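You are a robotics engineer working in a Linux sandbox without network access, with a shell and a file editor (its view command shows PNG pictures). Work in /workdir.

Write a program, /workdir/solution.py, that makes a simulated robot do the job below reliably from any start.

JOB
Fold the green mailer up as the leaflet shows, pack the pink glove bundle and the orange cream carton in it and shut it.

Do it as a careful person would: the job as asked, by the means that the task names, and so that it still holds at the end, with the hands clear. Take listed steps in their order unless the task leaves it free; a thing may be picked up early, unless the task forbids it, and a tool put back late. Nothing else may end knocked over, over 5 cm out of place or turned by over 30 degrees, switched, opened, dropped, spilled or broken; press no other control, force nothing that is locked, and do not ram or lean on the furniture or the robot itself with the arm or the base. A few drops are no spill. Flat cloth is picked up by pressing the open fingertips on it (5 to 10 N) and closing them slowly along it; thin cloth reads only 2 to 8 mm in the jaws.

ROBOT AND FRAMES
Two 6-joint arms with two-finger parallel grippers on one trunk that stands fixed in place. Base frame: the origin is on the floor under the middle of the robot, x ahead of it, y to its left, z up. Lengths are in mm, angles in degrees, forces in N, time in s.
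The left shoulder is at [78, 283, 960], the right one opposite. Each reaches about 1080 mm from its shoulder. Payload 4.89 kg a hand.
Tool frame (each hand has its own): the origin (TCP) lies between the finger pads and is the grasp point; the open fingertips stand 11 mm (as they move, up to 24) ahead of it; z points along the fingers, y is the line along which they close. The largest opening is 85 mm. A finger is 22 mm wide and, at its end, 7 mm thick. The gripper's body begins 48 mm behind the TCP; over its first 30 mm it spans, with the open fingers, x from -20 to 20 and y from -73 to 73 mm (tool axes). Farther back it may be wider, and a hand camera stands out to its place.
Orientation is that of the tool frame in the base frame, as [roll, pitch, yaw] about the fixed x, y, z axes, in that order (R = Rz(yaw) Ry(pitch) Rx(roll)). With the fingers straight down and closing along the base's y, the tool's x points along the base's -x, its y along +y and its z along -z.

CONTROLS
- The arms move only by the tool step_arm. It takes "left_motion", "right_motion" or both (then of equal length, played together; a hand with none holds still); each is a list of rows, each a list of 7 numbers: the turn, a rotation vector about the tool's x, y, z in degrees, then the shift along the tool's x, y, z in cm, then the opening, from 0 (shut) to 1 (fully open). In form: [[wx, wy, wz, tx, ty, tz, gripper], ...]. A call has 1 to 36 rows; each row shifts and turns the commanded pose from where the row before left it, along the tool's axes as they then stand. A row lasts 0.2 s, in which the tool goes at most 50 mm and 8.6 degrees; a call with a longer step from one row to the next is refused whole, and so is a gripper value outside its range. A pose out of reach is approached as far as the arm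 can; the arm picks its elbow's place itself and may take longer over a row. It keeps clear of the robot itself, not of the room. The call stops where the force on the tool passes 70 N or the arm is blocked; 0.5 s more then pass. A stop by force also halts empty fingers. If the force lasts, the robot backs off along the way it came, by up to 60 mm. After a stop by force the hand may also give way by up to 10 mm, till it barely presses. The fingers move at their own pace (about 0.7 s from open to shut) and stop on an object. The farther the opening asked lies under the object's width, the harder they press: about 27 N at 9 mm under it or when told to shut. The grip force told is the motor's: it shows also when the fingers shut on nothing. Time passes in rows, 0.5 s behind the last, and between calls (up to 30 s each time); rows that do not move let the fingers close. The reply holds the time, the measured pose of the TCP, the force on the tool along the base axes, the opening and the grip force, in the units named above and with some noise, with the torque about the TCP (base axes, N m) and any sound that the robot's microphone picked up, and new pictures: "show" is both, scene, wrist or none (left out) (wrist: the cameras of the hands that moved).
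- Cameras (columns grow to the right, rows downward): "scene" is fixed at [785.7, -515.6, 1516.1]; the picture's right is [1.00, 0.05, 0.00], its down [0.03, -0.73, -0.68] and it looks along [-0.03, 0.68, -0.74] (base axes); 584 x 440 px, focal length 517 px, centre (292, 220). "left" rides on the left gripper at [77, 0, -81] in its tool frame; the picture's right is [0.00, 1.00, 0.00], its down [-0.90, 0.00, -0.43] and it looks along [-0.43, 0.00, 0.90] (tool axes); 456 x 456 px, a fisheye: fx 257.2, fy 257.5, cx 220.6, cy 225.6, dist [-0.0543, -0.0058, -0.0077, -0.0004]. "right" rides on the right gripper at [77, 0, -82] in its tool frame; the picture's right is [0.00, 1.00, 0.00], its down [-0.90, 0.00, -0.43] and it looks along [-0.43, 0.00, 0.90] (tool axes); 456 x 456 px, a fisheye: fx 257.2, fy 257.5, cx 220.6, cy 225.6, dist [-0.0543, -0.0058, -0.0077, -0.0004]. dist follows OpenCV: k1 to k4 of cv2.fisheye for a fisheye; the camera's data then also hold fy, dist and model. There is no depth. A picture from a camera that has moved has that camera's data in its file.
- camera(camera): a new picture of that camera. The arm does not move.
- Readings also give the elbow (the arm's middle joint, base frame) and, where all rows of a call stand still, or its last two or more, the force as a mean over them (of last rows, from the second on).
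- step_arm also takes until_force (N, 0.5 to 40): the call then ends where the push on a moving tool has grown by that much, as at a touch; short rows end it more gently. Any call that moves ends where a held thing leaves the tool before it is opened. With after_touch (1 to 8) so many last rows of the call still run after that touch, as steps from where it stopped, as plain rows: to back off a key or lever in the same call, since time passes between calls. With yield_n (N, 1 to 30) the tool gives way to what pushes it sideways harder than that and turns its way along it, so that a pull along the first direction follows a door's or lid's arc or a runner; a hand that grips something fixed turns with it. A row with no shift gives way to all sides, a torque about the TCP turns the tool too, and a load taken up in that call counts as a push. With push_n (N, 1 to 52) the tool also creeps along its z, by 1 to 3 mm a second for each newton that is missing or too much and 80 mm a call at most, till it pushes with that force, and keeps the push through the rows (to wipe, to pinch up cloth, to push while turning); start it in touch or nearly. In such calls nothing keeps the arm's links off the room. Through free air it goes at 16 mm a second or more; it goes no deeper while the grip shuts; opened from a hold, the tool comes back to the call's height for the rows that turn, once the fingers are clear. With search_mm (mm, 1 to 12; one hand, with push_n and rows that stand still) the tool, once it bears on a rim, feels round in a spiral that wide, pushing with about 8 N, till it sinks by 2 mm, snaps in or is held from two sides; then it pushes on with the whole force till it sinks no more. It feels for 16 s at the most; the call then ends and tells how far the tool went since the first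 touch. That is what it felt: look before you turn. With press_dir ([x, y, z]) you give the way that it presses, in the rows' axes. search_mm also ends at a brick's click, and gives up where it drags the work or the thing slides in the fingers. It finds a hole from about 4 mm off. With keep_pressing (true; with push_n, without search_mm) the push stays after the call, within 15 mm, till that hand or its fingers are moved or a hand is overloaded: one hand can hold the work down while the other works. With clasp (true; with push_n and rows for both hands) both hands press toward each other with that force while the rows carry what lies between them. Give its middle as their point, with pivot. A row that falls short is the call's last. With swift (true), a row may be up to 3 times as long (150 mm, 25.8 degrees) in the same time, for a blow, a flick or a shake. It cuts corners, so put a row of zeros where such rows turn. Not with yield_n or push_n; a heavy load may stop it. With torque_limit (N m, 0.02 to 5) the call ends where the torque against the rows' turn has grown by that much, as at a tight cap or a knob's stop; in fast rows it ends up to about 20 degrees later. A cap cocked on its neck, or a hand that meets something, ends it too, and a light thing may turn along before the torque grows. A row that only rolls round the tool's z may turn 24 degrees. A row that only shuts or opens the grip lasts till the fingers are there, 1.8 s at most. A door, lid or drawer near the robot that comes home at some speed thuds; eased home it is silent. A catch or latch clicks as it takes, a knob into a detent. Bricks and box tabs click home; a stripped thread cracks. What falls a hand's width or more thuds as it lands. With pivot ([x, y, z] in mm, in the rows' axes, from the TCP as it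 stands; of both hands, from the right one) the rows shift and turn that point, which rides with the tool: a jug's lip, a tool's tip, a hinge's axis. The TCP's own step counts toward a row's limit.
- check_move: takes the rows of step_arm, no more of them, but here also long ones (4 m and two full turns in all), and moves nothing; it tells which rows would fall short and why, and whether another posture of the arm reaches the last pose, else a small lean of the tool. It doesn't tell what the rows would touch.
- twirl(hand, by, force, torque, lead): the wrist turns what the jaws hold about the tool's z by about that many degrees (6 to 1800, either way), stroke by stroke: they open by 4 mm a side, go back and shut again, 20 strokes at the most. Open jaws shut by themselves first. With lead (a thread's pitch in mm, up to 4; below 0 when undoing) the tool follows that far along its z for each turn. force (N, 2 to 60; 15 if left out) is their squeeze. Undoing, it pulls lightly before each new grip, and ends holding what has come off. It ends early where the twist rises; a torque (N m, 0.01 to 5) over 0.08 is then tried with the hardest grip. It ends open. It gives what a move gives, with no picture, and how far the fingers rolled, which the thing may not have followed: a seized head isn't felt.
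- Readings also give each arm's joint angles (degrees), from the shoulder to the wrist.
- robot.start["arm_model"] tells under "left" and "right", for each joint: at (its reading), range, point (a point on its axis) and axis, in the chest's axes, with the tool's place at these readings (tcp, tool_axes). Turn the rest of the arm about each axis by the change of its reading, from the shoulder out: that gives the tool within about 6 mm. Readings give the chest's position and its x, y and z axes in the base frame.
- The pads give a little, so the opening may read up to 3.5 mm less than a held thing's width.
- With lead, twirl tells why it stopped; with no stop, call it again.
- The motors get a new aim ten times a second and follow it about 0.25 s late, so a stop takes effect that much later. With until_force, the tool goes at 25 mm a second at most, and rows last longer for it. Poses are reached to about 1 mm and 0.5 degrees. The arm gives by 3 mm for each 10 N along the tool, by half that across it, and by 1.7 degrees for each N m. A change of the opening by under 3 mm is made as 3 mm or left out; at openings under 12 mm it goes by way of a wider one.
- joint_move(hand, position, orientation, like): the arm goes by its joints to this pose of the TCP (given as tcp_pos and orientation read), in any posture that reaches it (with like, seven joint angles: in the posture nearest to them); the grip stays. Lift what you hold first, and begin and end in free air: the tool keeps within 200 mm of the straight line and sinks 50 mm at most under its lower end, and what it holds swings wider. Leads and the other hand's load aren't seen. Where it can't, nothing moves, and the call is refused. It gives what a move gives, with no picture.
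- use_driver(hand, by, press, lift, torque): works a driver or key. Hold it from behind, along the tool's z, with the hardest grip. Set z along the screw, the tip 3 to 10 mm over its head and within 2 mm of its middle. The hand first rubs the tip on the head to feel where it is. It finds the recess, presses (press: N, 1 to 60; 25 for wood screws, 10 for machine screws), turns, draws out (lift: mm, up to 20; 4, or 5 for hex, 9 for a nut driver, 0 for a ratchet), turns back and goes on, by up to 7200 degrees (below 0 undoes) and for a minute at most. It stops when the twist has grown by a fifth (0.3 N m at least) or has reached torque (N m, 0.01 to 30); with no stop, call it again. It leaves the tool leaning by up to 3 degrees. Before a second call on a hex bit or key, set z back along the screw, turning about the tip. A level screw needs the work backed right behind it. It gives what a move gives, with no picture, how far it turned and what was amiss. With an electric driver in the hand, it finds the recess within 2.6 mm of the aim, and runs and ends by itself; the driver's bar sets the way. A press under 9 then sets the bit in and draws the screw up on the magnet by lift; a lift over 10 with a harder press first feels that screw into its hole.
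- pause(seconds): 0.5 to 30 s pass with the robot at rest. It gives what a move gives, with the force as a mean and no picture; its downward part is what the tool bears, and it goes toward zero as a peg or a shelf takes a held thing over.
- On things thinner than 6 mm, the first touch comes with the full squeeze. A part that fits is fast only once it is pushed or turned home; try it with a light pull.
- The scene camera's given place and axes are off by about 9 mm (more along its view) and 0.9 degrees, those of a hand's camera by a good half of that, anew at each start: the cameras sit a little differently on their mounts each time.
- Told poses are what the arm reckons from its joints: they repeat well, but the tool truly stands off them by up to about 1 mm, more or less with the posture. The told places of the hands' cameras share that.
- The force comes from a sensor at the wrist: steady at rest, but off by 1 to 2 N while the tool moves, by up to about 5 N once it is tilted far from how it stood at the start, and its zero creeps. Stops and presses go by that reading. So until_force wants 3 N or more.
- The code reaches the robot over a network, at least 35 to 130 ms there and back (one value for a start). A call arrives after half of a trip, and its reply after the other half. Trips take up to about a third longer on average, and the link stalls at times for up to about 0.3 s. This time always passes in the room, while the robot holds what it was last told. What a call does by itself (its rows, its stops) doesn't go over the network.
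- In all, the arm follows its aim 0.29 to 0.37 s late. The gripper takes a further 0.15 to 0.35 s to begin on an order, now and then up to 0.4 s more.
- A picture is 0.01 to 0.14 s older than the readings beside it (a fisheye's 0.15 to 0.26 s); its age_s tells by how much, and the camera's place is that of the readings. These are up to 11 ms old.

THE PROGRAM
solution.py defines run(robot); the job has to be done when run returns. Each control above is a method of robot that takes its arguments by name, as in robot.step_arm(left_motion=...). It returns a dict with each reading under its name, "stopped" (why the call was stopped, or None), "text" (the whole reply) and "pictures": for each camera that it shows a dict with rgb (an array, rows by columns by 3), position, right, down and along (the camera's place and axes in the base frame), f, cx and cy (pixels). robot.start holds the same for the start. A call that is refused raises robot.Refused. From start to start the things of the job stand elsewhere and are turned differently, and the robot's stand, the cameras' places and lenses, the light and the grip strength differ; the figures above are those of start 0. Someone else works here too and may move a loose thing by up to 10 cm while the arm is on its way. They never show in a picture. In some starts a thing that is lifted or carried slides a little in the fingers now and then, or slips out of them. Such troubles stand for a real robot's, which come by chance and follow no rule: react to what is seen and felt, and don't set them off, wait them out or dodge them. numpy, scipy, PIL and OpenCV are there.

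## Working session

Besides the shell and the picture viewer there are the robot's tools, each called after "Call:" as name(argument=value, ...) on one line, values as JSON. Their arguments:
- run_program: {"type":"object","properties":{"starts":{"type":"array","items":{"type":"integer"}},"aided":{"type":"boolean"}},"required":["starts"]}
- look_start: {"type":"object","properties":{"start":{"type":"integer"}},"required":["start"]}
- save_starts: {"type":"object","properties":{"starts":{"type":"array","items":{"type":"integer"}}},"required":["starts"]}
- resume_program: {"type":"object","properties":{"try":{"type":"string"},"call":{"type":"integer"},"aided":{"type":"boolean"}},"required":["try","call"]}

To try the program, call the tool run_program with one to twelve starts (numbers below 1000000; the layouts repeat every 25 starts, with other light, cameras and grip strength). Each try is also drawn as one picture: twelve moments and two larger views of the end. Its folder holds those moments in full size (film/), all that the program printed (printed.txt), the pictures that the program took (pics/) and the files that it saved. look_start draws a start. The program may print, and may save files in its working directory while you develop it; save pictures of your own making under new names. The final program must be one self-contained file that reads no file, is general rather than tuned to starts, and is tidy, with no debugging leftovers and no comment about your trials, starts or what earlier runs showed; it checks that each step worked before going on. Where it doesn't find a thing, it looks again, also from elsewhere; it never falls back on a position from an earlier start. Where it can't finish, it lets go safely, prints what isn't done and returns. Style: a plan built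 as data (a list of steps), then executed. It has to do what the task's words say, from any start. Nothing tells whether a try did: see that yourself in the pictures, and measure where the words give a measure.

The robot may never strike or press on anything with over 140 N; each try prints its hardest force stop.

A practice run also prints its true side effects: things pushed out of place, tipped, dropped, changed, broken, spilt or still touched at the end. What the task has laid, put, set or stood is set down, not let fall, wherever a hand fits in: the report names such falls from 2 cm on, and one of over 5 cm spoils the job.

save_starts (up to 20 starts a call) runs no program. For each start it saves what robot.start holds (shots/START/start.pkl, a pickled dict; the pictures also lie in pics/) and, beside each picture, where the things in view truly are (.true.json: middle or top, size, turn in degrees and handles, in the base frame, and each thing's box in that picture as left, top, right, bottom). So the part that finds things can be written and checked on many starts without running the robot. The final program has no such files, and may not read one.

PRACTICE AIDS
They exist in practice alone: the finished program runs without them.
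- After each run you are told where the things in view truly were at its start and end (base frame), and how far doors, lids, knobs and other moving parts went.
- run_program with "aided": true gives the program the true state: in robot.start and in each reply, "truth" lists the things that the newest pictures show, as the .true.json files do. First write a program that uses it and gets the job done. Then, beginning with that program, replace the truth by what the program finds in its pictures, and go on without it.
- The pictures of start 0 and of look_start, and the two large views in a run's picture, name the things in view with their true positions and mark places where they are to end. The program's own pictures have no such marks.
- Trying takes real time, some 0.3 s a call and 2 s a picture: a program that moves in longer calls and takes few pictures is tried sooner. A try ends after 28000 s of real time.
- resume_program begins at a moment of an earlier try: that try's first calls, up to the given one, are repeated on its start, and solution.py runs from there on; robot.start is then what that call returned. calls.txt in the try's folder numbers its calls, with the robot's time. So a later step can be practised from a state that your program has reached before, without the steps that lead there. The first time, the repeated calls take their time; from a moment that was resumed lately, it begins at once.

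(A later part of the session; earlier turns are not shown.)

View /workdir/tmp/m0.png

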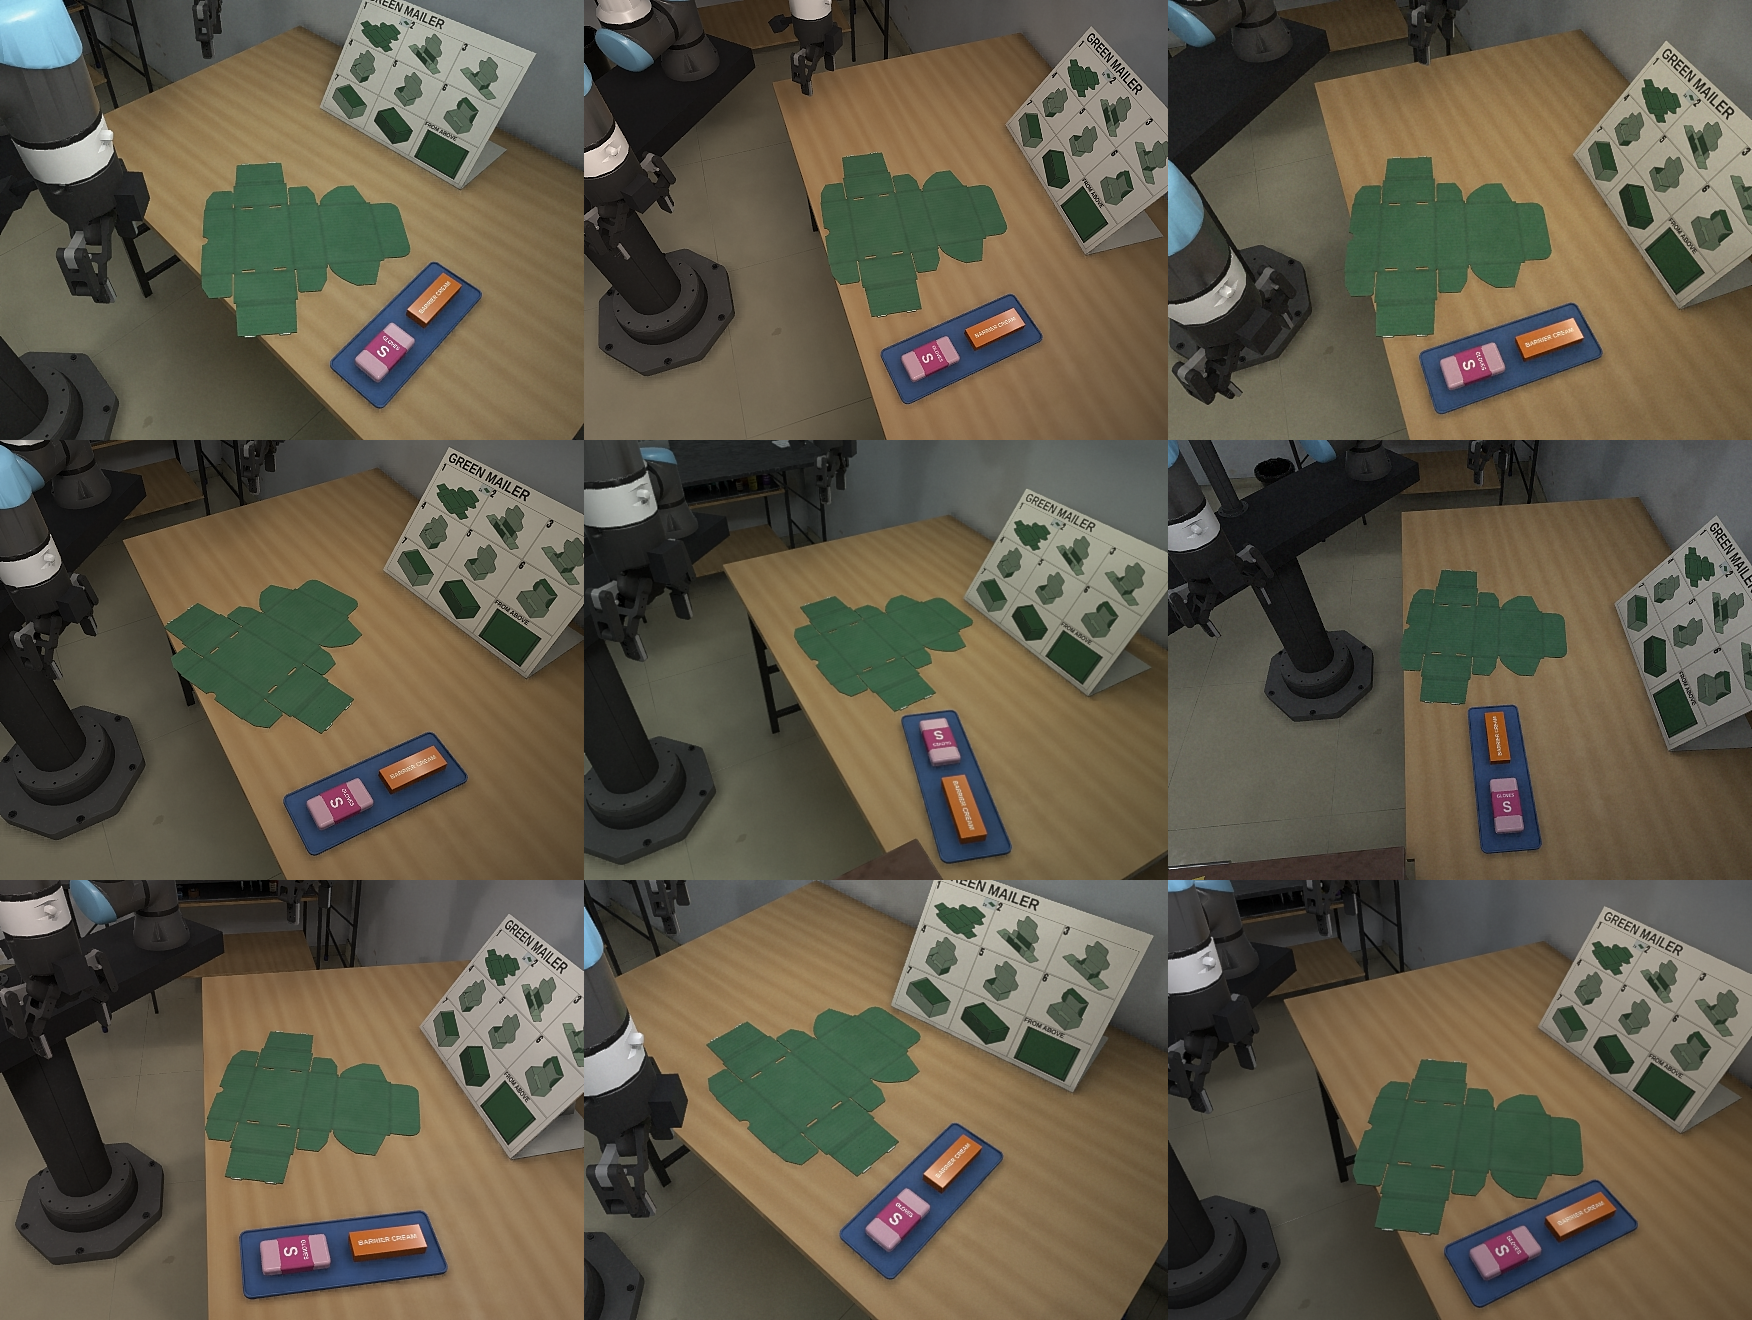

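View /workdir/tmp/m1.png

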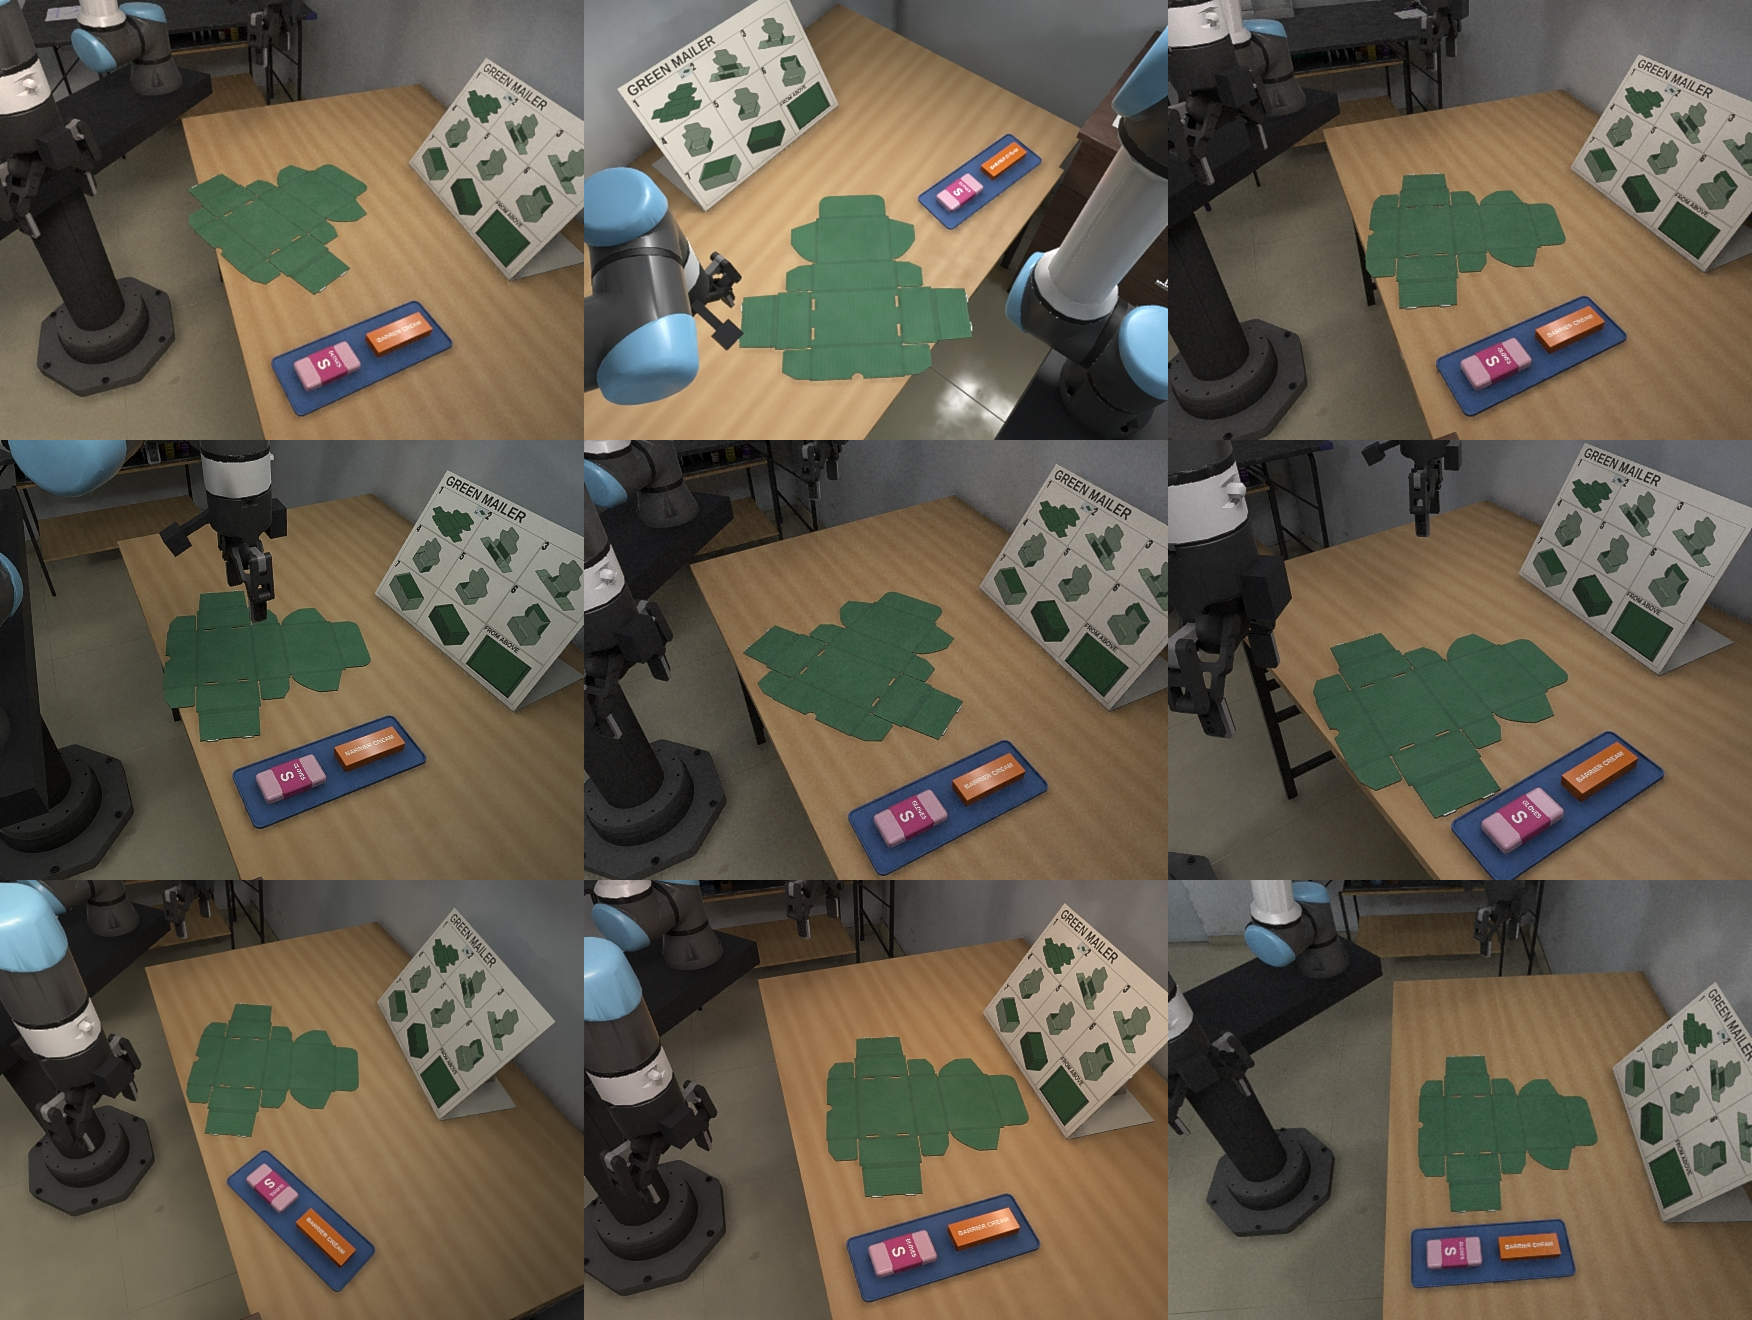

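View /workdir/tmp/m2.png

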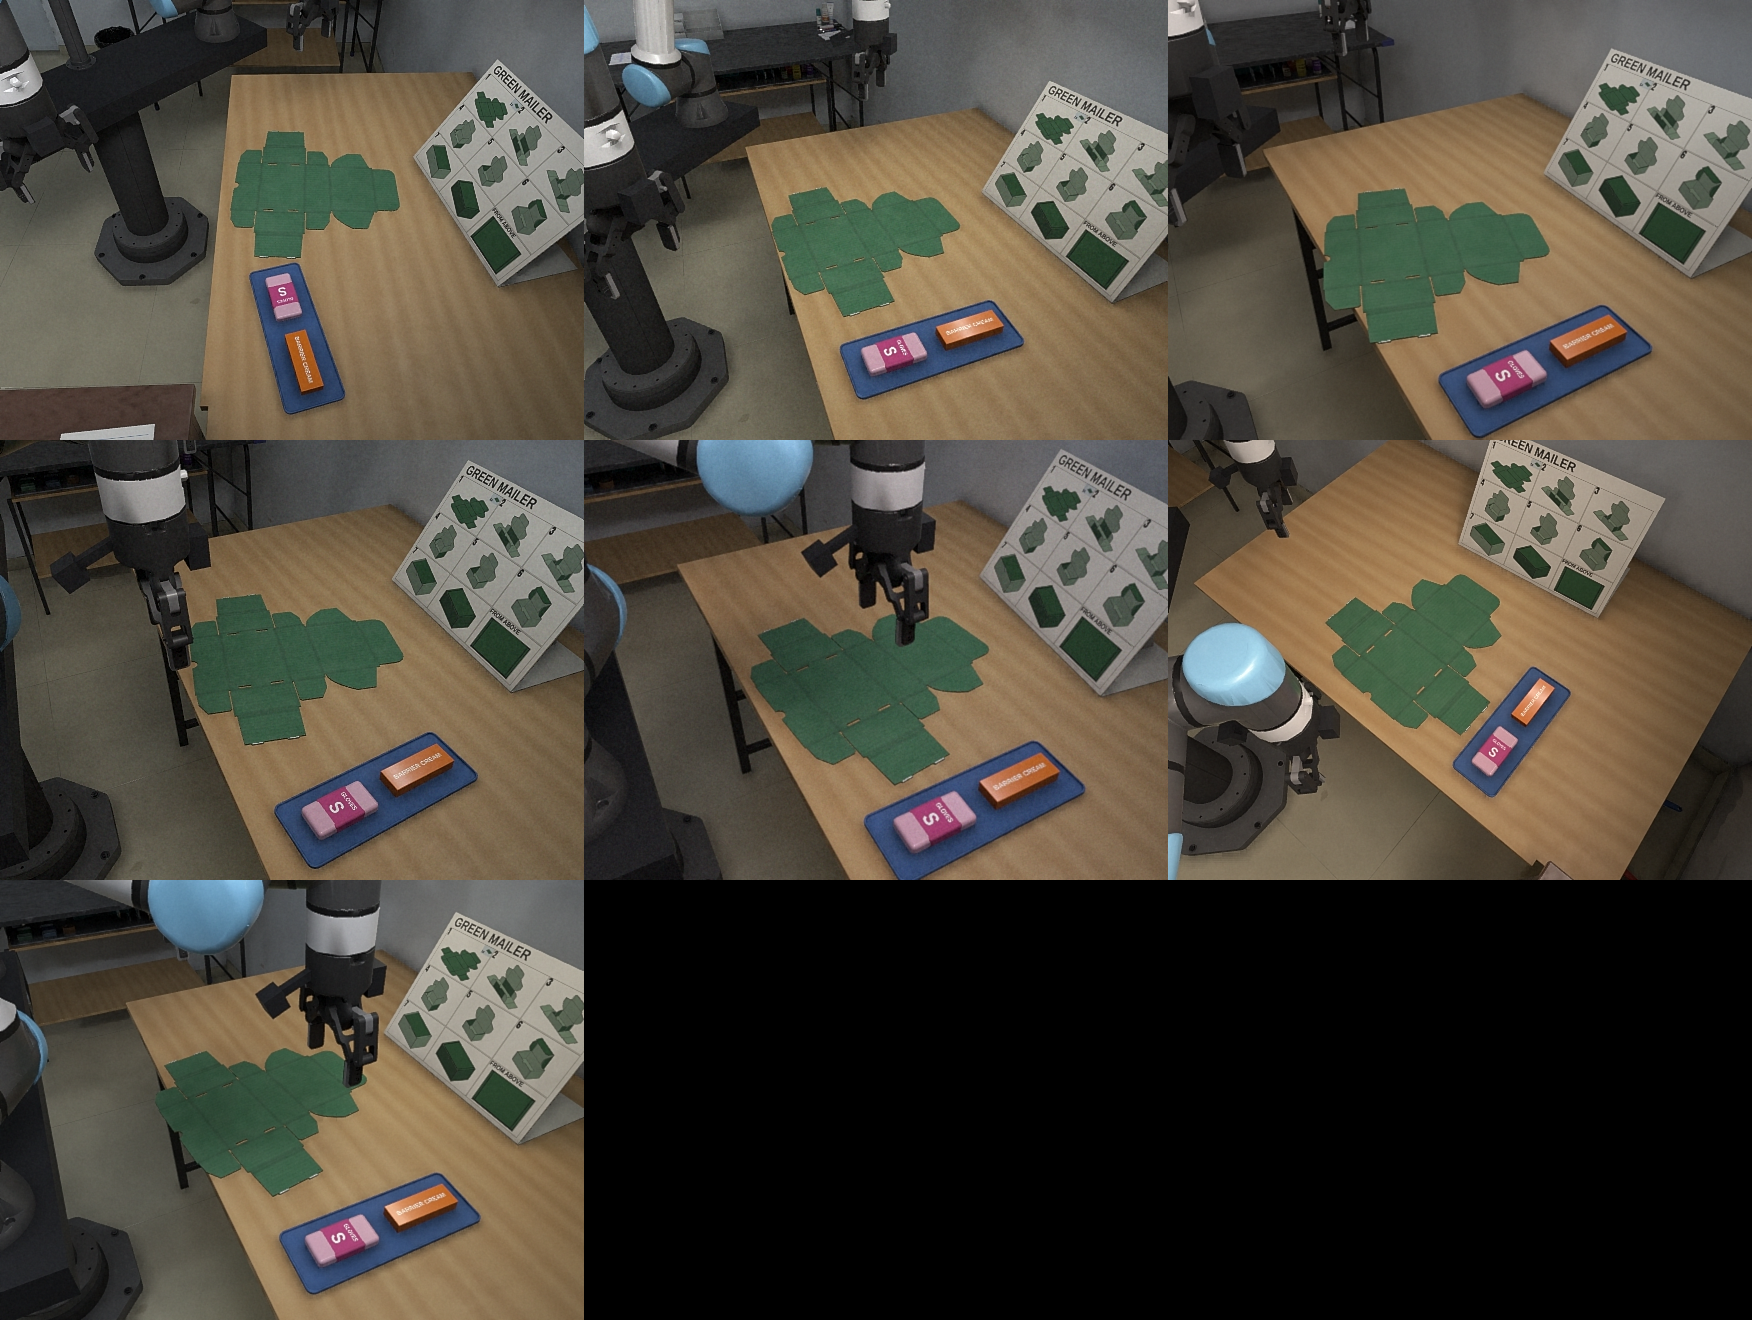

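View /workdir/tmp/leaf.png

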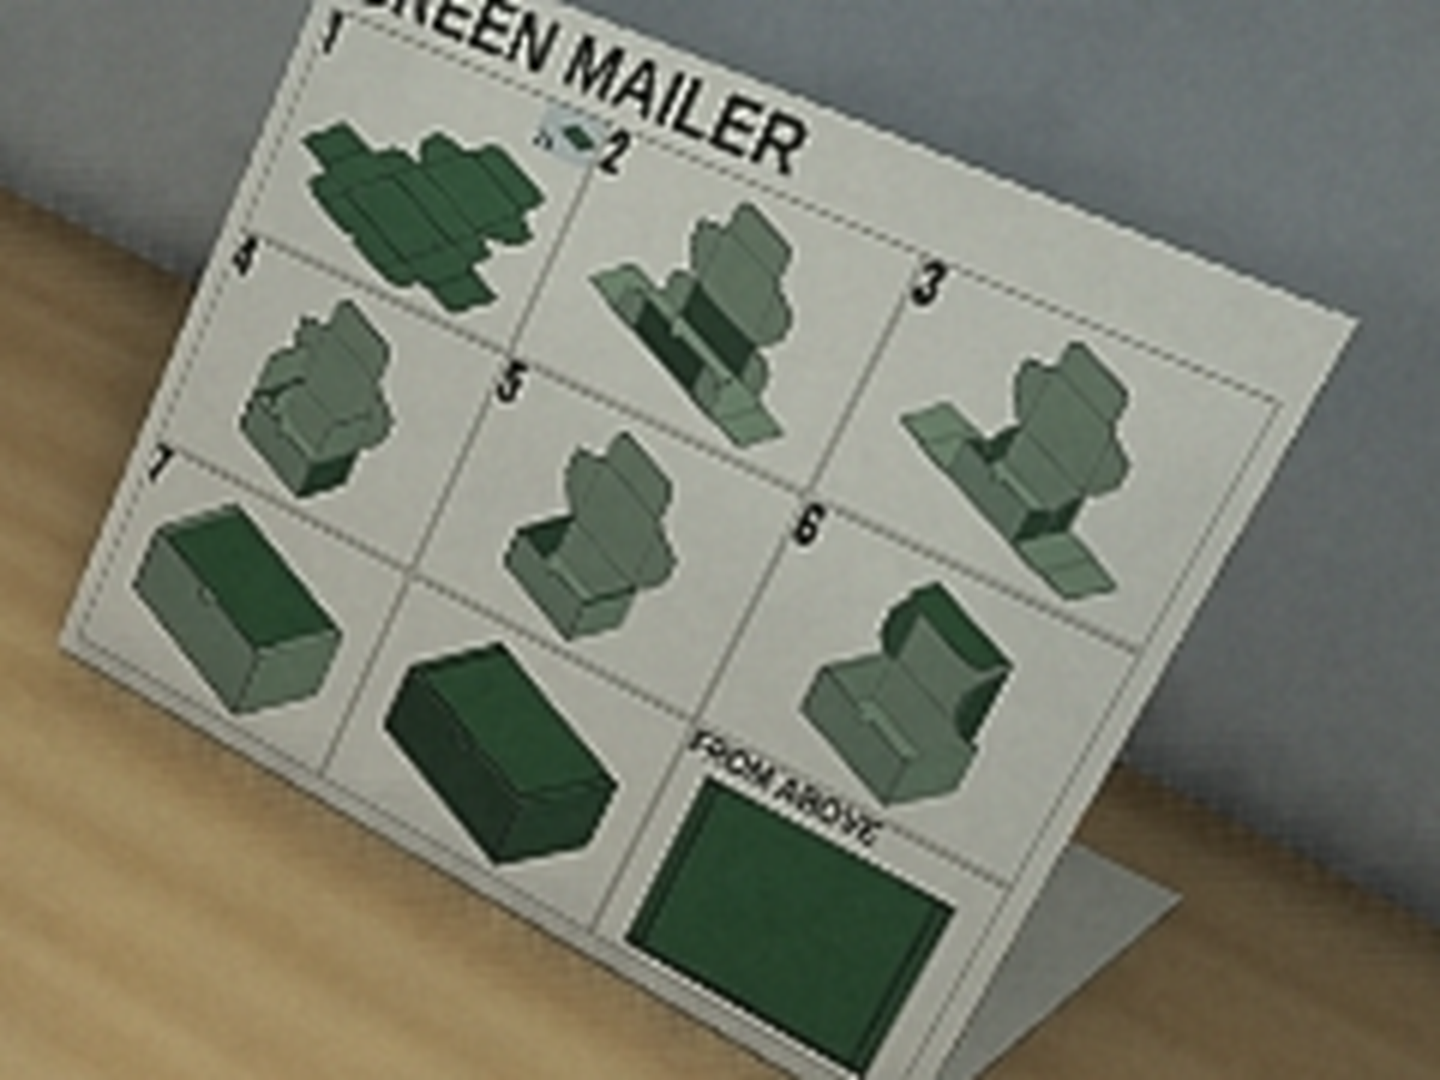

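```bash
cd /workdir; cat > tmp/tab.py <<'E'
import json,pickle,numpy as np
allnames={}
for s in range(25):
    T={}
    for c in ['scene','left','right']:
        for t in json.load(open(f'shots/{s}/pics/000_{c}.true.json'))['things']: T[t['name']]=t
    d=pickle.load(open(f'shots/{s}/start.pkl','rb'))
    m=T['green mailer'];p=T['pink glove bundle'];o=T['orange cream carton']
    print(s,m['centre'],m['size'],m['yaw']+90,'|',p['centre'],p['size'],p['yaw'],'|',o['centre'],o['size'],o['yaw'],'|',d['pictures']['scene']['position'],d['pictures']['scene']['f'],d['chest position'][2])
    a=np.radians(m['yaw']+90);R=np.array([[np.cos(a),-np.sin(a),0],[np.sin(a),np.cos(a),0],[0,0,1]])
    for n,t in T.items():
        if 'pivot' in t:
            f=lambda v:(np.array(v)-m['centre'])@R
            allnames.setdefault(n,[]).append(np.r_[f(t['centre']),f(t['pivot']),f(t['handles'][0]) if 'handles' in t else [0,0,0],t['now']])
        else: allnames.setdefault(n,[])
np.set_printoptions(precision=1,suppress=True,linewidth=200)
for n,v in allnames.items():
    print(n,len(v)); 
    if v: print('   ',np.mean(v,0),'\n   ',np.std(v,0))
E
python3 tmp/tab.py; python3 -c "import mujoco" ; python3 -c "import matplotlib"; python3 -c "import cv2,scipy,numpy;print(cv2.__version__,scipy.__version__,numpy.__version__)"; which gcc g++
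```

```text
0 [689.0, 137.0, 731.0] [176.0, 113.0, 3.0] 7.0 | [911.0, -111.0, 743.0] [52.0, 100.0, 18.0] -42.0 | [1005.0, -8.0, 743.0] [40.0, 110.0, 19.0] -42.0 | [ 785.7 -515.6 1516.1] 517.3 960.1
1 [736.0, 206.0, 731.0] [176.0, 113.0, 3.0] 37.0 | [964.0, -30.0, 743.0] [52.0, 100.0, 18.0] -39.0 | [1052.0, 79.0, 743.0] [40.0, 110.0, 19.0] -39.0 | [1018.6 -371.2 1608.1] 492.4 960.0
2 [679.0, 85.0, 731.0] [176.0, 113.0, 3.0] 28.0 | [915.0, -111.0, 743.0] [52.0, 100.0, 18.0] -45.0 | [1014.0, -12.0, 743.0] [40.0, 110.0, 19.0] -45.0 | [1036.9 -404.8 1537.7] 488.5 960.2
3 [689.0, 46.0, 731.0] [176.0, 113.0, 3.0] 68.0 | [941.0, -211.0, 743.0] [52.0, 100.0, 18.0] -46.0 | [1042.0, -114.0, 743.0] [40.0, 110.0, 19.0] -46.0 | [ 999.7 -585.5 1516.5] 514.9 960.1
4 [752.0, 133.0, 731.0] [176.0, 113.0, 3.0] 49.0 | [985.0, -108.0, 743.0] [52.0, 100.0, 18.0] -153.0 | [1049.0, -232.0, 743.0] [40.0, 110.0, 19.0] -153.0 | [1054.9 -690.2 1394.6] 483.4 960.1
5 [700.0, 96.0, 731.0] [176.0, 113.0, 3.0] 35.0 | [1071.0, -181.0, 743.0] [52.0, 100.0, 18.0] 44.0 | [974.0, -81.0, 743.0] [40.0, 110.0, 19.0] 44.0 | [1193.5 -441.8 1546.3] 427.0 960.0
6 [665.0, 158.0, 731.0] [176.0, 113.0, 3.0] 29.0 | [915.0, -111.0, 743.0] [52.0, 100.0, 18.0] -45.0 | [1014.0, -12.0, 743.0] [40.0, 110.0, 19.0] -45.0 | [1163.6 -437.8 1439.5] 512.1 959.9
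7 [709.0, 137.0, 731.0] [176.0, 113.0, 3.0] 42.0 | [880.0, -146.0, 743.0] [52.0, 100.0, 18.0] -45.0 | [979.0, -47.0, 743.0] [40.0, 110.0, 19.0] -45.0 | [ 814.8 -555.2 1505.1] 540.7 959.9
8 [720.0, 89.0, 731.0] [176.0, 113.0, 3.0] 11.0 | [922.0, -120.0, 743.0] [52.0, 100.0, 18.0] -44.0 | [1020.0, -20.0, 743.0] [40.0, 110.0, 19.0] -44.0 | [ 986.9 -555.6 1433.3] 523.4 960.1
9 [628.0, 78.0, 731.0] [176.0, 113.0, 3.0] 70.0 | [904.0, -176.0, 743.0] [52.0, 100.0, 18.0] -37.0 | [988.0, -64.0, 743.0] [40.0, 110.0, 19.0] -37.0 | [1051.8 -555.1 1415.1] 466.9 960.0
10 [491.0, -284.0, 731.0] [176.0, 113.0, 3.0] -49.0 | [490.0, -647.0, 743.0] [52.0, 100.0, 18.0] 168.0 | [460.0, -784.0, 743.0] [40.0, 110.0, 19.0] 168.0 | [ 227.     4.1 1708.1] 544.2 960.0
11 [660.0, 149.0, 731.0] [176.0, 113.0, 3.0] 28.0 | [916.0, -117.0, 743.0] [52.0, 100.0, 18.0] -38.0 | [1003.0, -7.0, 743.0] [40.0, 110.0, 19.0] -38.0 | [1063.5 -566.7 1367. ] 489.7 960.1
12 [513.0, -313.0, 731.0] [176.0, 113.0, 3.0] -16.0 | [510.0, -646.0, 743.0] [52.0, 100.0, 18.0] -89.0 | [650.0, -645.0, 743.0] [40.0, 110.0, 19.0] -89.0 | [  318.6 -1062.8  1397.6] 501.6 960.2
13 [686.0, 46.0, 731.0] [176.0, 113.0, 3.0] 76.0 | [880.0, -217.0, 743.0] [52.0, 100.0, 18.0] -45.0 | [979.0, -118.0, 743.0] [40.0, 110.0, 19.0] -45.0 | [ 962.7 -617.2 1434. ] 516.1 959.9
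14 [692.0, 109.0, 731.0] [176.0, 113.0, 3.0] 37.0 | [896.0, -92.0, 743.0] [52.0, 100.0, 18.0] -47.0 | [998.0, 5.0, 743.0] [40.0, 110.0, 19.0] -47.0 | [ 884.1 -584.1 1365. ] 578.4 960.1
15 [658.0, 117.0, 731.0] [176.0, 113.0, 3.0] 20.0 | [875.0, -170.0, 743.0] [52.0, 100.0, 18.0] -111.0 | [1005.0, -221.0, 743.0] [40.0, 110.0, 19.0] -111.0 | [1055.4 -527.7 1513. ] 439.4 960.1
16 [737.0, 233.0, 731.0] [176.0, 113.0, 3.0] 33.0 | [921.0, -48.0, 743.0] [52.0, 100.0, 18.0] -44.0 | [1017.0, 53.0, 743.0] [40.0, 110.0, 19.0] -44.0 | [1074.7 -396.9 1480.7] 505.5 959.9
17 [740.0, 288.0, 731.0] [176.0, 113.0, 3.0] 43.0 | [915.0, 31.0, 743.0] [52.0, 100.0, 18.0] -45.0 | [1014.0, 130.0, 743.0] [40.0, 110.0, 19.0] -45.0 | [1132.7 -217.3 1558.9] 447.5 959.8
18 [686.0, 81.0, 731.0] [176.0, 113.0, 3.0] 41.0 | [914.0, -154.0, 743.0] [52.0, 100.0, 18.0] -121.0 | [1033.0, -227.0, 743.0] [40.0, 110.0, 19.0] -121.0 | [1240.7 -498.8 1517.4] 451.1 960.0
19 [672.0, 123.0, 731.0] [176.0, 113.0, 3.0] 47.0 | [915.0, -111.0, 743.0] [52.0, 100.0, 18.0] -45.0 | [1014.0, -12.0, 743.0] [40.0, 110.0, 19.0] -45.0 | [1109.6 -559.8 1372.9] 464.4 960.0
20 [638.0, 139.0, 731.0] [176.0, 113.0, 3.0] 27.0 | [899.0, -100.0, 743.0] [52.0, 100.0, 18.0] -46.0 | [1000.0, -3.0, 743.0] [40.0, 110.0, 19.0] -46.0 | [ 961.6 -582.7 1319.8] 525.7 960.0
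21 [584.0, -276.0, 731.0] [176.0, 113.0, 3.0] -12.0 | [566.0, -656.0, 743.0] [52.0, 100.0, 18.0] -84.0 | [705.0, -642.0, 743.0] [40.0, 110.0, 19.0] -84.0 | [  327.7 -1033.6  1377. ] 526.4 960.2
22 [484.0, -318.0, 731.0] [176.0, 113.0, 3.0] 6.0 | [469.0, -625.0, 743.0] [52.0, 100.0, 18.0] -90.0 | [609.0, -625.0, 743.0] [40.0, 110.0, 19.0] -90.0 | [ 188.1 -983.8 1361.9] 563.5 959.9
23 [735.0, 59.0, 731.0] [176.0, 113.0, 3.0] 43.0 | [915.0, -181.0, 743.0] [52.0, 100.0, 18.0] -45.0 | [1014.0, -82.0, 743.0] [40.0, 110.0, 19.0] -45.0 | [ 808.5 -436.8 1638.6] 436.2 960.0
24 [486.0, -285.0, 731.0] [176.0, 113.0, 3.0] 8.0 | [519.0, -636.0, 743.0] [52.0, 100.0, 18.0] -91.0 | [659.0, -638.0, 743.0] [40.0, 110.0, 19.0] -91.0 | [  255.3 -1007.8  1372.5] 510.6 960.1
green mailer 0
pink glove bundle 0
green mailer inside 0
orange cream carton 0
green mailer left inner wall 25
    [  0.1 189.2   0.   -0.1 158.1   0.   -0.  212.5   0.    0. ] 
    [1.  0.4 0.  0.9 0.4 0.  1.2 0.4 0.  0. ]
green mailer left wall top 25
    [  0.1 155.    0.   -0.1 151.4   0.    0.    0.    0.    0. ] 
    [0.7 0.4 0.  0.9 0.4 0.  0.  0.  0.  0. ]
green mailer left front ear 25
    [-86.6 110.1   0.  -88.7  85.1   0.  -82.7 129.5   0.    0. ] 
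    [0.7 0.5 0.  0.6 0.5 0.  0.7 0.5 0.  0. ]
green mailer left outer wall 25
    [  0.  120.1   0.   -0.   88.4   0.    0.    0.    0.    0. ] 
    [0.8 0.4 0.  0.6 0.4 0.  0.  0.  0.  0. ]
green mailer left back ear 24
    [ 86.7 110.    0.   88.8  85.    0.   82.8 129.5   0.    0. ] 
    [0.7 0.6 0.  0.6 0.6 0.  0.7 0.7 0.  0. ]
green mailer front wall 21
    [-87.7   0.1   0.  -56.5   0.1   0.    0.    0.    0.    0. ] 
    [0.4 0.6 0.  0.4 0.5 0.  0.  0.  0.  0. ]
green mailer right inner wall 14
    [   0.1 -189.     0.    -0.  -158.     0.     0.  -212.3    0.     0. ] 
    [1.1 0.3 0.  0.9 0.4 0.  1.2 0.3 0.  0. ]
green mailer right front ear 17
    [ -86.9 -110.     0.   -88.8  -84.8    0.   -82.7 -129.2    0.     0. ] 
    [0.7 0.5 0.  0.5 0.5 0.  0.8 0.5 0.  0. ]
green mailer right wall top 12
    [   0.1 -154.7    0.     0.  -151.3    0.     0.     0.     0.     0. ] 
    [1.  0.4 0.  1.  0.5 0.  0.  0.  0.  0. ]
green mailer right outer wall 12
    [  -0.2 -119.8    0.     0.   -88.2    0.     0.     0.     0.     0. ] 
    [0.8 0.3 0.  0.7 0.5 0.  0.  0.  0.  0. ]
green mailer left lid wing 18
    [174.7 100.2   0.  172.8  77.1   0.  186.3 123.    0.    0. ] 
    [0.6 0.9 0.  0.5 1.  0.  0.7 1.  0.  0. ]
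green mailer back wall 21
    [88.1 -0.   0.  56.5 -0.   0.   0.   0.   0.   0. ] 
    [0.4 0.7 0.  0.4 0.5 0.  0.  0.  0.  0. ]
green mailer lid 13
    [174.6   0.1   0.  119.5   0.1   0.    0.    0.    0.    0. ] 
    [0.4 1.  0.  0.3 0.8 0.  0.  0.  0.  0. ]
green mailer right back ear 12
    [  86.8 -109.6    0.    88.8  -84.6    0.    82.9 -129.2    0.     0. ] 
    [0.7 0.6 0.  0.6 0.6 0.  0.7 0.7 0.  0. ]
stock card 0
green mailer tuck flap 10
    [257.    0.1   0.  229.1   0.2   0.  277.2   0.3   0.    0. ] 
    [0.3 1.3 0.  0.5 1.1 0.  0.3 1.2 0.  0. ]
green mailer right lid wing 7
    [ 175.   -99.9    0.   173.   -76.6    0.   186.3 -122.9    0.     0. ] 
    [0.6 1.2 0.  0.5 1.  0.  0.7 1.  0.  0. ]
rubber stamp 0
dust cloth 0
top chest drawer 0
small blue tray 0
4.12.0 1.16.1 2.3.5Traceback (most recent call last):
  File "<string>", line 1, in <module>
    import matplotlib
ModuleNotFoundError: No module named 'matplotlib'
which: no gcc in (/usr/local/sbin:/usr/local/bin:/usr/sbin:/usr/bin:/sbin:/bin)
which: no g++ in (/usr/local/sbin:/usr/local/bin:/usr/sbin:/usr/bin:/sbin:/bin)
```

```bash
cd /workdir; python3 -c "import mujoco; print(mujoco.__version__)"; python3 -c "
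import importlib.metadata as m
print(sorted((d.metadata['Name'],d.version) for d in m.distributions()))"; python3 - <<'E'
import json
seen=set()
for s in range(25):
    for c in ['scene','left','right']:
        for t in json.load(open(f'/workdir/shots/{s}/pics/000_{c}.true.json'))['things']:
            if t['name'] not in seen and (not t['name'].startswith('green') or 'lid' in t['name'] or 'tuck' in t['name']):
                seen.add(t['name']); print(s,t)
E
```

```text
3.10.0
[('PyOpenGL', '3.1.10'), ('absl-py', '2.2.2'), ('etils', '1.12.0'), ('fsspec', '2024.12.0'), ('glfw', '2.10.0'), ('importlib_resources', '6.4.4'), ('mujoco', '3.10.0'), ('numpy', '2.3.5'), ('opencv-python-headless', '4.12.0.88'), ('pillow', '12.3.0'), ('scipy', '1.16.1'), ('typing_extensions', '4.15.0'), ('zipp', '3.21.0')]
0 {'name': 'pink glove bundle', 'centre': [911.0, -111.0, 743.0], 'size': [52.0, 100.0, 18.0], 'yaw': -42.0, 'tilt': 0, 'foot_top_z': [734.0, 752.0], 'box': [354, 323, 415, 382]}
0 {'name': 'orange cream carton', 'centre': [1005.0, -8.0, 743.0], 'size': [40.0, 110.0, 19.0], 'yaw': -42.0, 'tilt': 0, 'foot_top_z': [734.0, 753.0], 'box': [406, 273, 462, 329]}
0 {'name': 'green mailer left lid wing', 'centre': [850.0, 257.0, 731.0], 'handles': [[859.0, 281.0, 731.0]], 'moves': 'turns', 'axis': [0.99, 0.12, 0.0], 'pivot': [851.0, 234.0, 731.0], 'now': 0.0, 'shut_open': [90.0, 0.0], 'box': [320, 185, 366, 205]}
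1 {'name': 'green mailer lid', 'centre': [876.0, 311.0, 731.0], 'moves': 'turns', 'axis': [0.6, -0.8, 0.0], 'pivot': [832.0, 278.0, 731.0], 'now': -0.0, 'shut_open': [90.0, 0.0], 'box': [338, 185, 402, 246]}
2 {'name': 'stock card', 'centre': [959.0, -479.0, 851.0], 'size': [127.0, 76.0, 2.0], 'yaw': -131.0, 'tilt': 0, 'foot_top_z': [849.0, 853.0]}
3 {'name': 'green mailer tuck flap', 'centre': [785.0, 284.0, 731.0], 'handles': [[792.0, 303.0, 731.0]], 'moves': 'turns', 'axis': [0.93, -0.37, 0.0], 'pivot': [774.0, 258.0, 731.0], 'now': -0.0, 'shut_open': [90.0, 0.0], 'box': [297, 140, 358, 176]}
3 {'name': 'green mailer right lid wing', 'centre': [847.0, 171.0, 731.0], 'handles': [[873.0, 173.0, 731.0]], 'moves': 'turns', 'axis': [-0.37, -0.93, 0.0], 'pivot': [825.0, 178.0, 731.0], 'now': 0.0, 'shut_open': [90.0, 0.0], 'box': [319, 179, 362, 208]}
10 {'name': 'rubber stamp', 'centre': [280.0, -1167.0, 889.0], 'size': [62.0, 32.0, 78.0], 'yaw': 180.0, 'tilt': 0, 'foot_top_z': [850.0, 928.0], 'handles': [[280.0, -1167.0, 911.0]]}
10 {'name': 'dust cloth', 'centre': [-67.0, -999.0, 851.0], 'corners': [[54.0, -882.0, 851.0], [-184.0, -886.0, 852.0], [-183.0, -1107.0, 851.0], [55.0, -1104.0, 851.0]], 'top_z': 852.0, 'own_corners': [[54.0, -882.0, 851.0], [-184.0, -886.0, 852.0], [-183.0, -1107.0, 851.0], [55.0, -1104.0, 851.0]], 'lies_open': 1.0}
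10 {'name': 'top chest drawer', 'centre': [-50.0, -1013.0, 724.0], 'handles': [[-50.0, -841.0, 742.0]], 'moves': 'slides', 'axis': [0.0, 1.0, 0.0], 'now': 0.0, 'shut_open': [0.0, 313.0], 'box': [477, 141, 584, 243]}
10 {'name': 'small blue tray', 'centre': [475.0, -716.0, 734.0], 'size': [110.0, 300.0, 8.0], 'yaw': 168.0, 'tilt': 0, 'foot_top_z': [730.0, 738.0], 'box': [334, 134, 458, 230]}
```

```bash
cd /workdir; mkdir -p dev; cat > dev/lib0.py <<'E'
import numpy as np, cv2, pickle
from scipy.spatial.transform import Rotation as Rot
np.set_printoptions(precision=1, suppress=True, linewidth=200)
HANDS = ("left", "right")
def unit(v):
    v = np.asarray(v, float); return v / np.linalg.norm(v)
def frame(R, p):
    T = np.eye(4); T[:3, :3] = R; T[:3, 3] = p; return T
def rot(axis, deg):
    return Rot.from_rotvec(unit(axis) * np.radians(deg)).as_matrix()
def shift(*p):
    return frame(np.eye(3), p)
def turn(axis, deg, about=(0, 0, 0)):
    R = rot(axis, deg); a = np.asarray(about, float); return frame(R, a - R @ a)
def axes(z, x):
    z = unit(z); x = np.asarray(x, float); x = unit(x - z * (x @ z)); return np.c_[x, np.cross(z, x), z]
def ahead(w):
    y = 37.0 - (85.3 - w) / 2
    return 11.0 + np.sqrt(57.5**2 - y**2) - 44.0
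def place(R, point, at):
    return frame(R, np.asarray(at, float) - R @ np.asarray(point, float))
def blend(A, B, s):
    d = Rot.from_matrix(A[:3, :3].T @ B[:3, :3]).as_rotvec()
    return frame(A[:3, :3] @ Rot.from_rotvec(d * s).as_matrix(), A[:3, 3] + s * (B[:3, 3] - A[:3, 3]))
def gap(A, B):
    return np.linalg.norm(A[:3, 3] - B[:3, 3]), np.degrees(Rot.from_matrix(A[:3, :3].T @ B[:3, :3]).magnitude())
class Rig:
    def __init__(s, robot):
        s.r = robot; s.last = robot.start; s.n = 0
        s.cmd = {h: s.pose(h) for h in HANDS}
        s.w = {h: (85.0 if s.last[h + "_grip_width"] > 83 else 0.0 if s.last[h + "_grip_width"] < 4 else s.last[h + "_grip_width"]) for h in HANDS}
        s.M = np.eye(4); s.things = {}; s.shots = []
        s.note(s.last)
    def note(s, r):
        s.seen = {t['name']: t for t in r.get('truth') or []}
        s.things.update(s.seen)
    def pose(s, h):
        return frame(Rot.from_euler("xyz", s.last[h + "_orientation"], degrees=True).as_matrix(), s.last[h + "_tcp_pos"])
    def loc(s, h): return np.linalg.inv(s.M) @ s.pose(h)
    def cl(s, h): return np.linalg.inv(s.M) @ s.cmd[h]
    def force(s, h): return s.M[:3, :3].T @ np.array(s.last[h + "_ft_force"])
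    def go(s, left=None, right=None, wl=None, wr=None, mm=40., deg=8., rest=0, say=None, **kw):
        P = {}; W = {}
        for h, p, w in (("left", left, wl), ("right", right, wr)):
            if p is None and w is None: continue
            if w is not None: s.w[h] = w
            P[h] = [s.cmd[h]] if p is None else [s.M @ q for q in (p if isinstance(p, list) else [p])]
        n = max(len(p) for p in P.values())
        for h in P: P[h] = [s.cmd[h]] + P[h] + [P[h][-1]] * (n - len(P[h]))
        Q = {h: [s.cmd[h]] for h in P}
        for i in range(n):
            k = max(1, int(np.ceil(max(max(g[0] / mm, g[1] / deg) for g in (gap(P[h][i], P[h][i + 1]) for h in P)) - 1e-6)))
            for h in P: Q[h] += [blend(P[h][i], P[h][i + 1], (j + 1) / k) for j in range(k)]
        for h in P: Q[h] += [Q[h][-1]] * rest
        N = len(Q[h]) - 1 if h in Q else len(list(Q.values())[0]) - 1
        for a in range(0, N, 36):
            b = min(N, a + 36); args = {}
            for h in Q:
                rows = []
                for i in range(a, b):
                    D = np.linalg.inv(Q[h][i]) @ Q[h][i + 1]
                    rows.append([float(round(v, 6)) for v in (*Rot.from_matrix(D[:3, :3]).as_rotvec(degrees=True), *(D[:3, 3] / 10), s.w[h] / 85.)])
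                args[h + "_motion"] = rows
            s.last = s.r.step_arm(**args, **kw); s.n += 1
            for h in Q: s.cmd[h] = Q[h][b]
            if s.last['stopped'] or 'push_n' in kw or 'yield_n' in kw:
                for h in Q: s.cmd[h] = s.pose(h)
            if s.last['stopped']:
                print('   stopped:', s.n, s.last['stopped']); break
        if say is not None: s.say(say)
        return s.last
    def say(s, tag):
        print(f"[{s.n}] {tag}", *[f"| {h[0]} p{s.loc(h)[:3,3]} e{s.loc(h)[:3,3]-s.cl(h)[:3,3]} F{s.force(h)} w{s.last[h+'_grip_width']}" for h in HANDS])
    def look(s, *cams, tag=''):
        seen = {}
        for c in cams or ('scene',):
            r = s.r.camera(camera=c); s.n += 1; s.note(r); seen.update(s.seen)
        m = seen.get('green mailer')
        print(f"[{s.n}] look {tag}", m and (m['centre'], m['yaw'], m['tilt']), ' '.join(f"{''.join(w[0] for w in n.split()[2:])}={t['now']:.0f}" for n, t in sorted(seen.items()) if 'now' in t and n.startswith('green')))
        return r
    def true_frame(s):
        L = {'left outer wall': (0, 88.3), 'right outer wall': (0, -88.3), 'front wall': (-56.5, 0), 'back wall': (56.5, 0)}
        F = {'left inner wall': (0, 158.1), 'right inner wall': (0, -158.1), 'left wall top': (0, 151.4), 'right wall top': (0, -151.4), 'lid': (119.5, 0), 'tuck flap': (229.1, 0), 'left lid wing': (172.9, 77), 'right lid wing': (172.9, -77), 'left front ear': (-88.8, 85), 'right front ear': (-88.8, -85), 'left back ear': (88.8, 85), 'right back ear': (88.8, -85)}
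        if all(abs(t.get('now', 0)) < 2 for n, t in s.things.items() if n.startswith('green')): L.update(F)
        a = [(0, 0)]; b = [s.things['green mailer']['centre'][:2]]
        for n, p in L.items():
            if 'green mailer ' + n in s.things: a.append(p); b.append(s.things['green mailer ' + n]['pivot'][:2])
        a = np.array(a) @ [1, 1j]; b = np.array(b) @ [1, 1j]
        r = np.sum((b - b.mean()) * np.conj(a - a.mean())); r /= abs(r); c = b.mean() - r * a.mean()
        s.M = frame(rot((0, 0, 1), np.degrees(np.angle(r))), (c.real, c.imag, 730.))
        print('frame', s.M[:3, 3], np.degrees(np.angle(r)))
E
cat > dev/e1.py <<'E'
def run(robot):
    g = Rig(robot); print(type(robot.start['truth']), str(robot.start['truth'])[:300]); g.true_frame()
    # close views of the blank
    R = axes((0,0,-1),(0,1,0))
    for x,y,z in ((80,40,200),(0,150,60),(-50,60,60),(200,80,70),(100,100,60)):
        g.go(left=frame(R,(x,y,z)), say='view'); g.look('left')
    # each hand looks at the other
    g.go(left=frame(axes((0,-1,-0.2),(0,0,1)),(-50,130,200)), wr=0, right=frame(axes((0,0,-1),(0,-1,0)),(-50,-40,160)), say='a'); g.look('left','scene')
    g.go(right=frame(axes((0,0,-1),(-1,0,0)),(-50,-40,160)), say='b'); g.look('left')
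    g.go(right=frame(axes((0,0,-1),(0,-1,0)),(-50,-40,160)),wr=85, say='c'); g.look('left')
    print(g.last['text'])
E
cat dev/lib0.py dev/e1.py > solution.py
```

```text
(no output)
```

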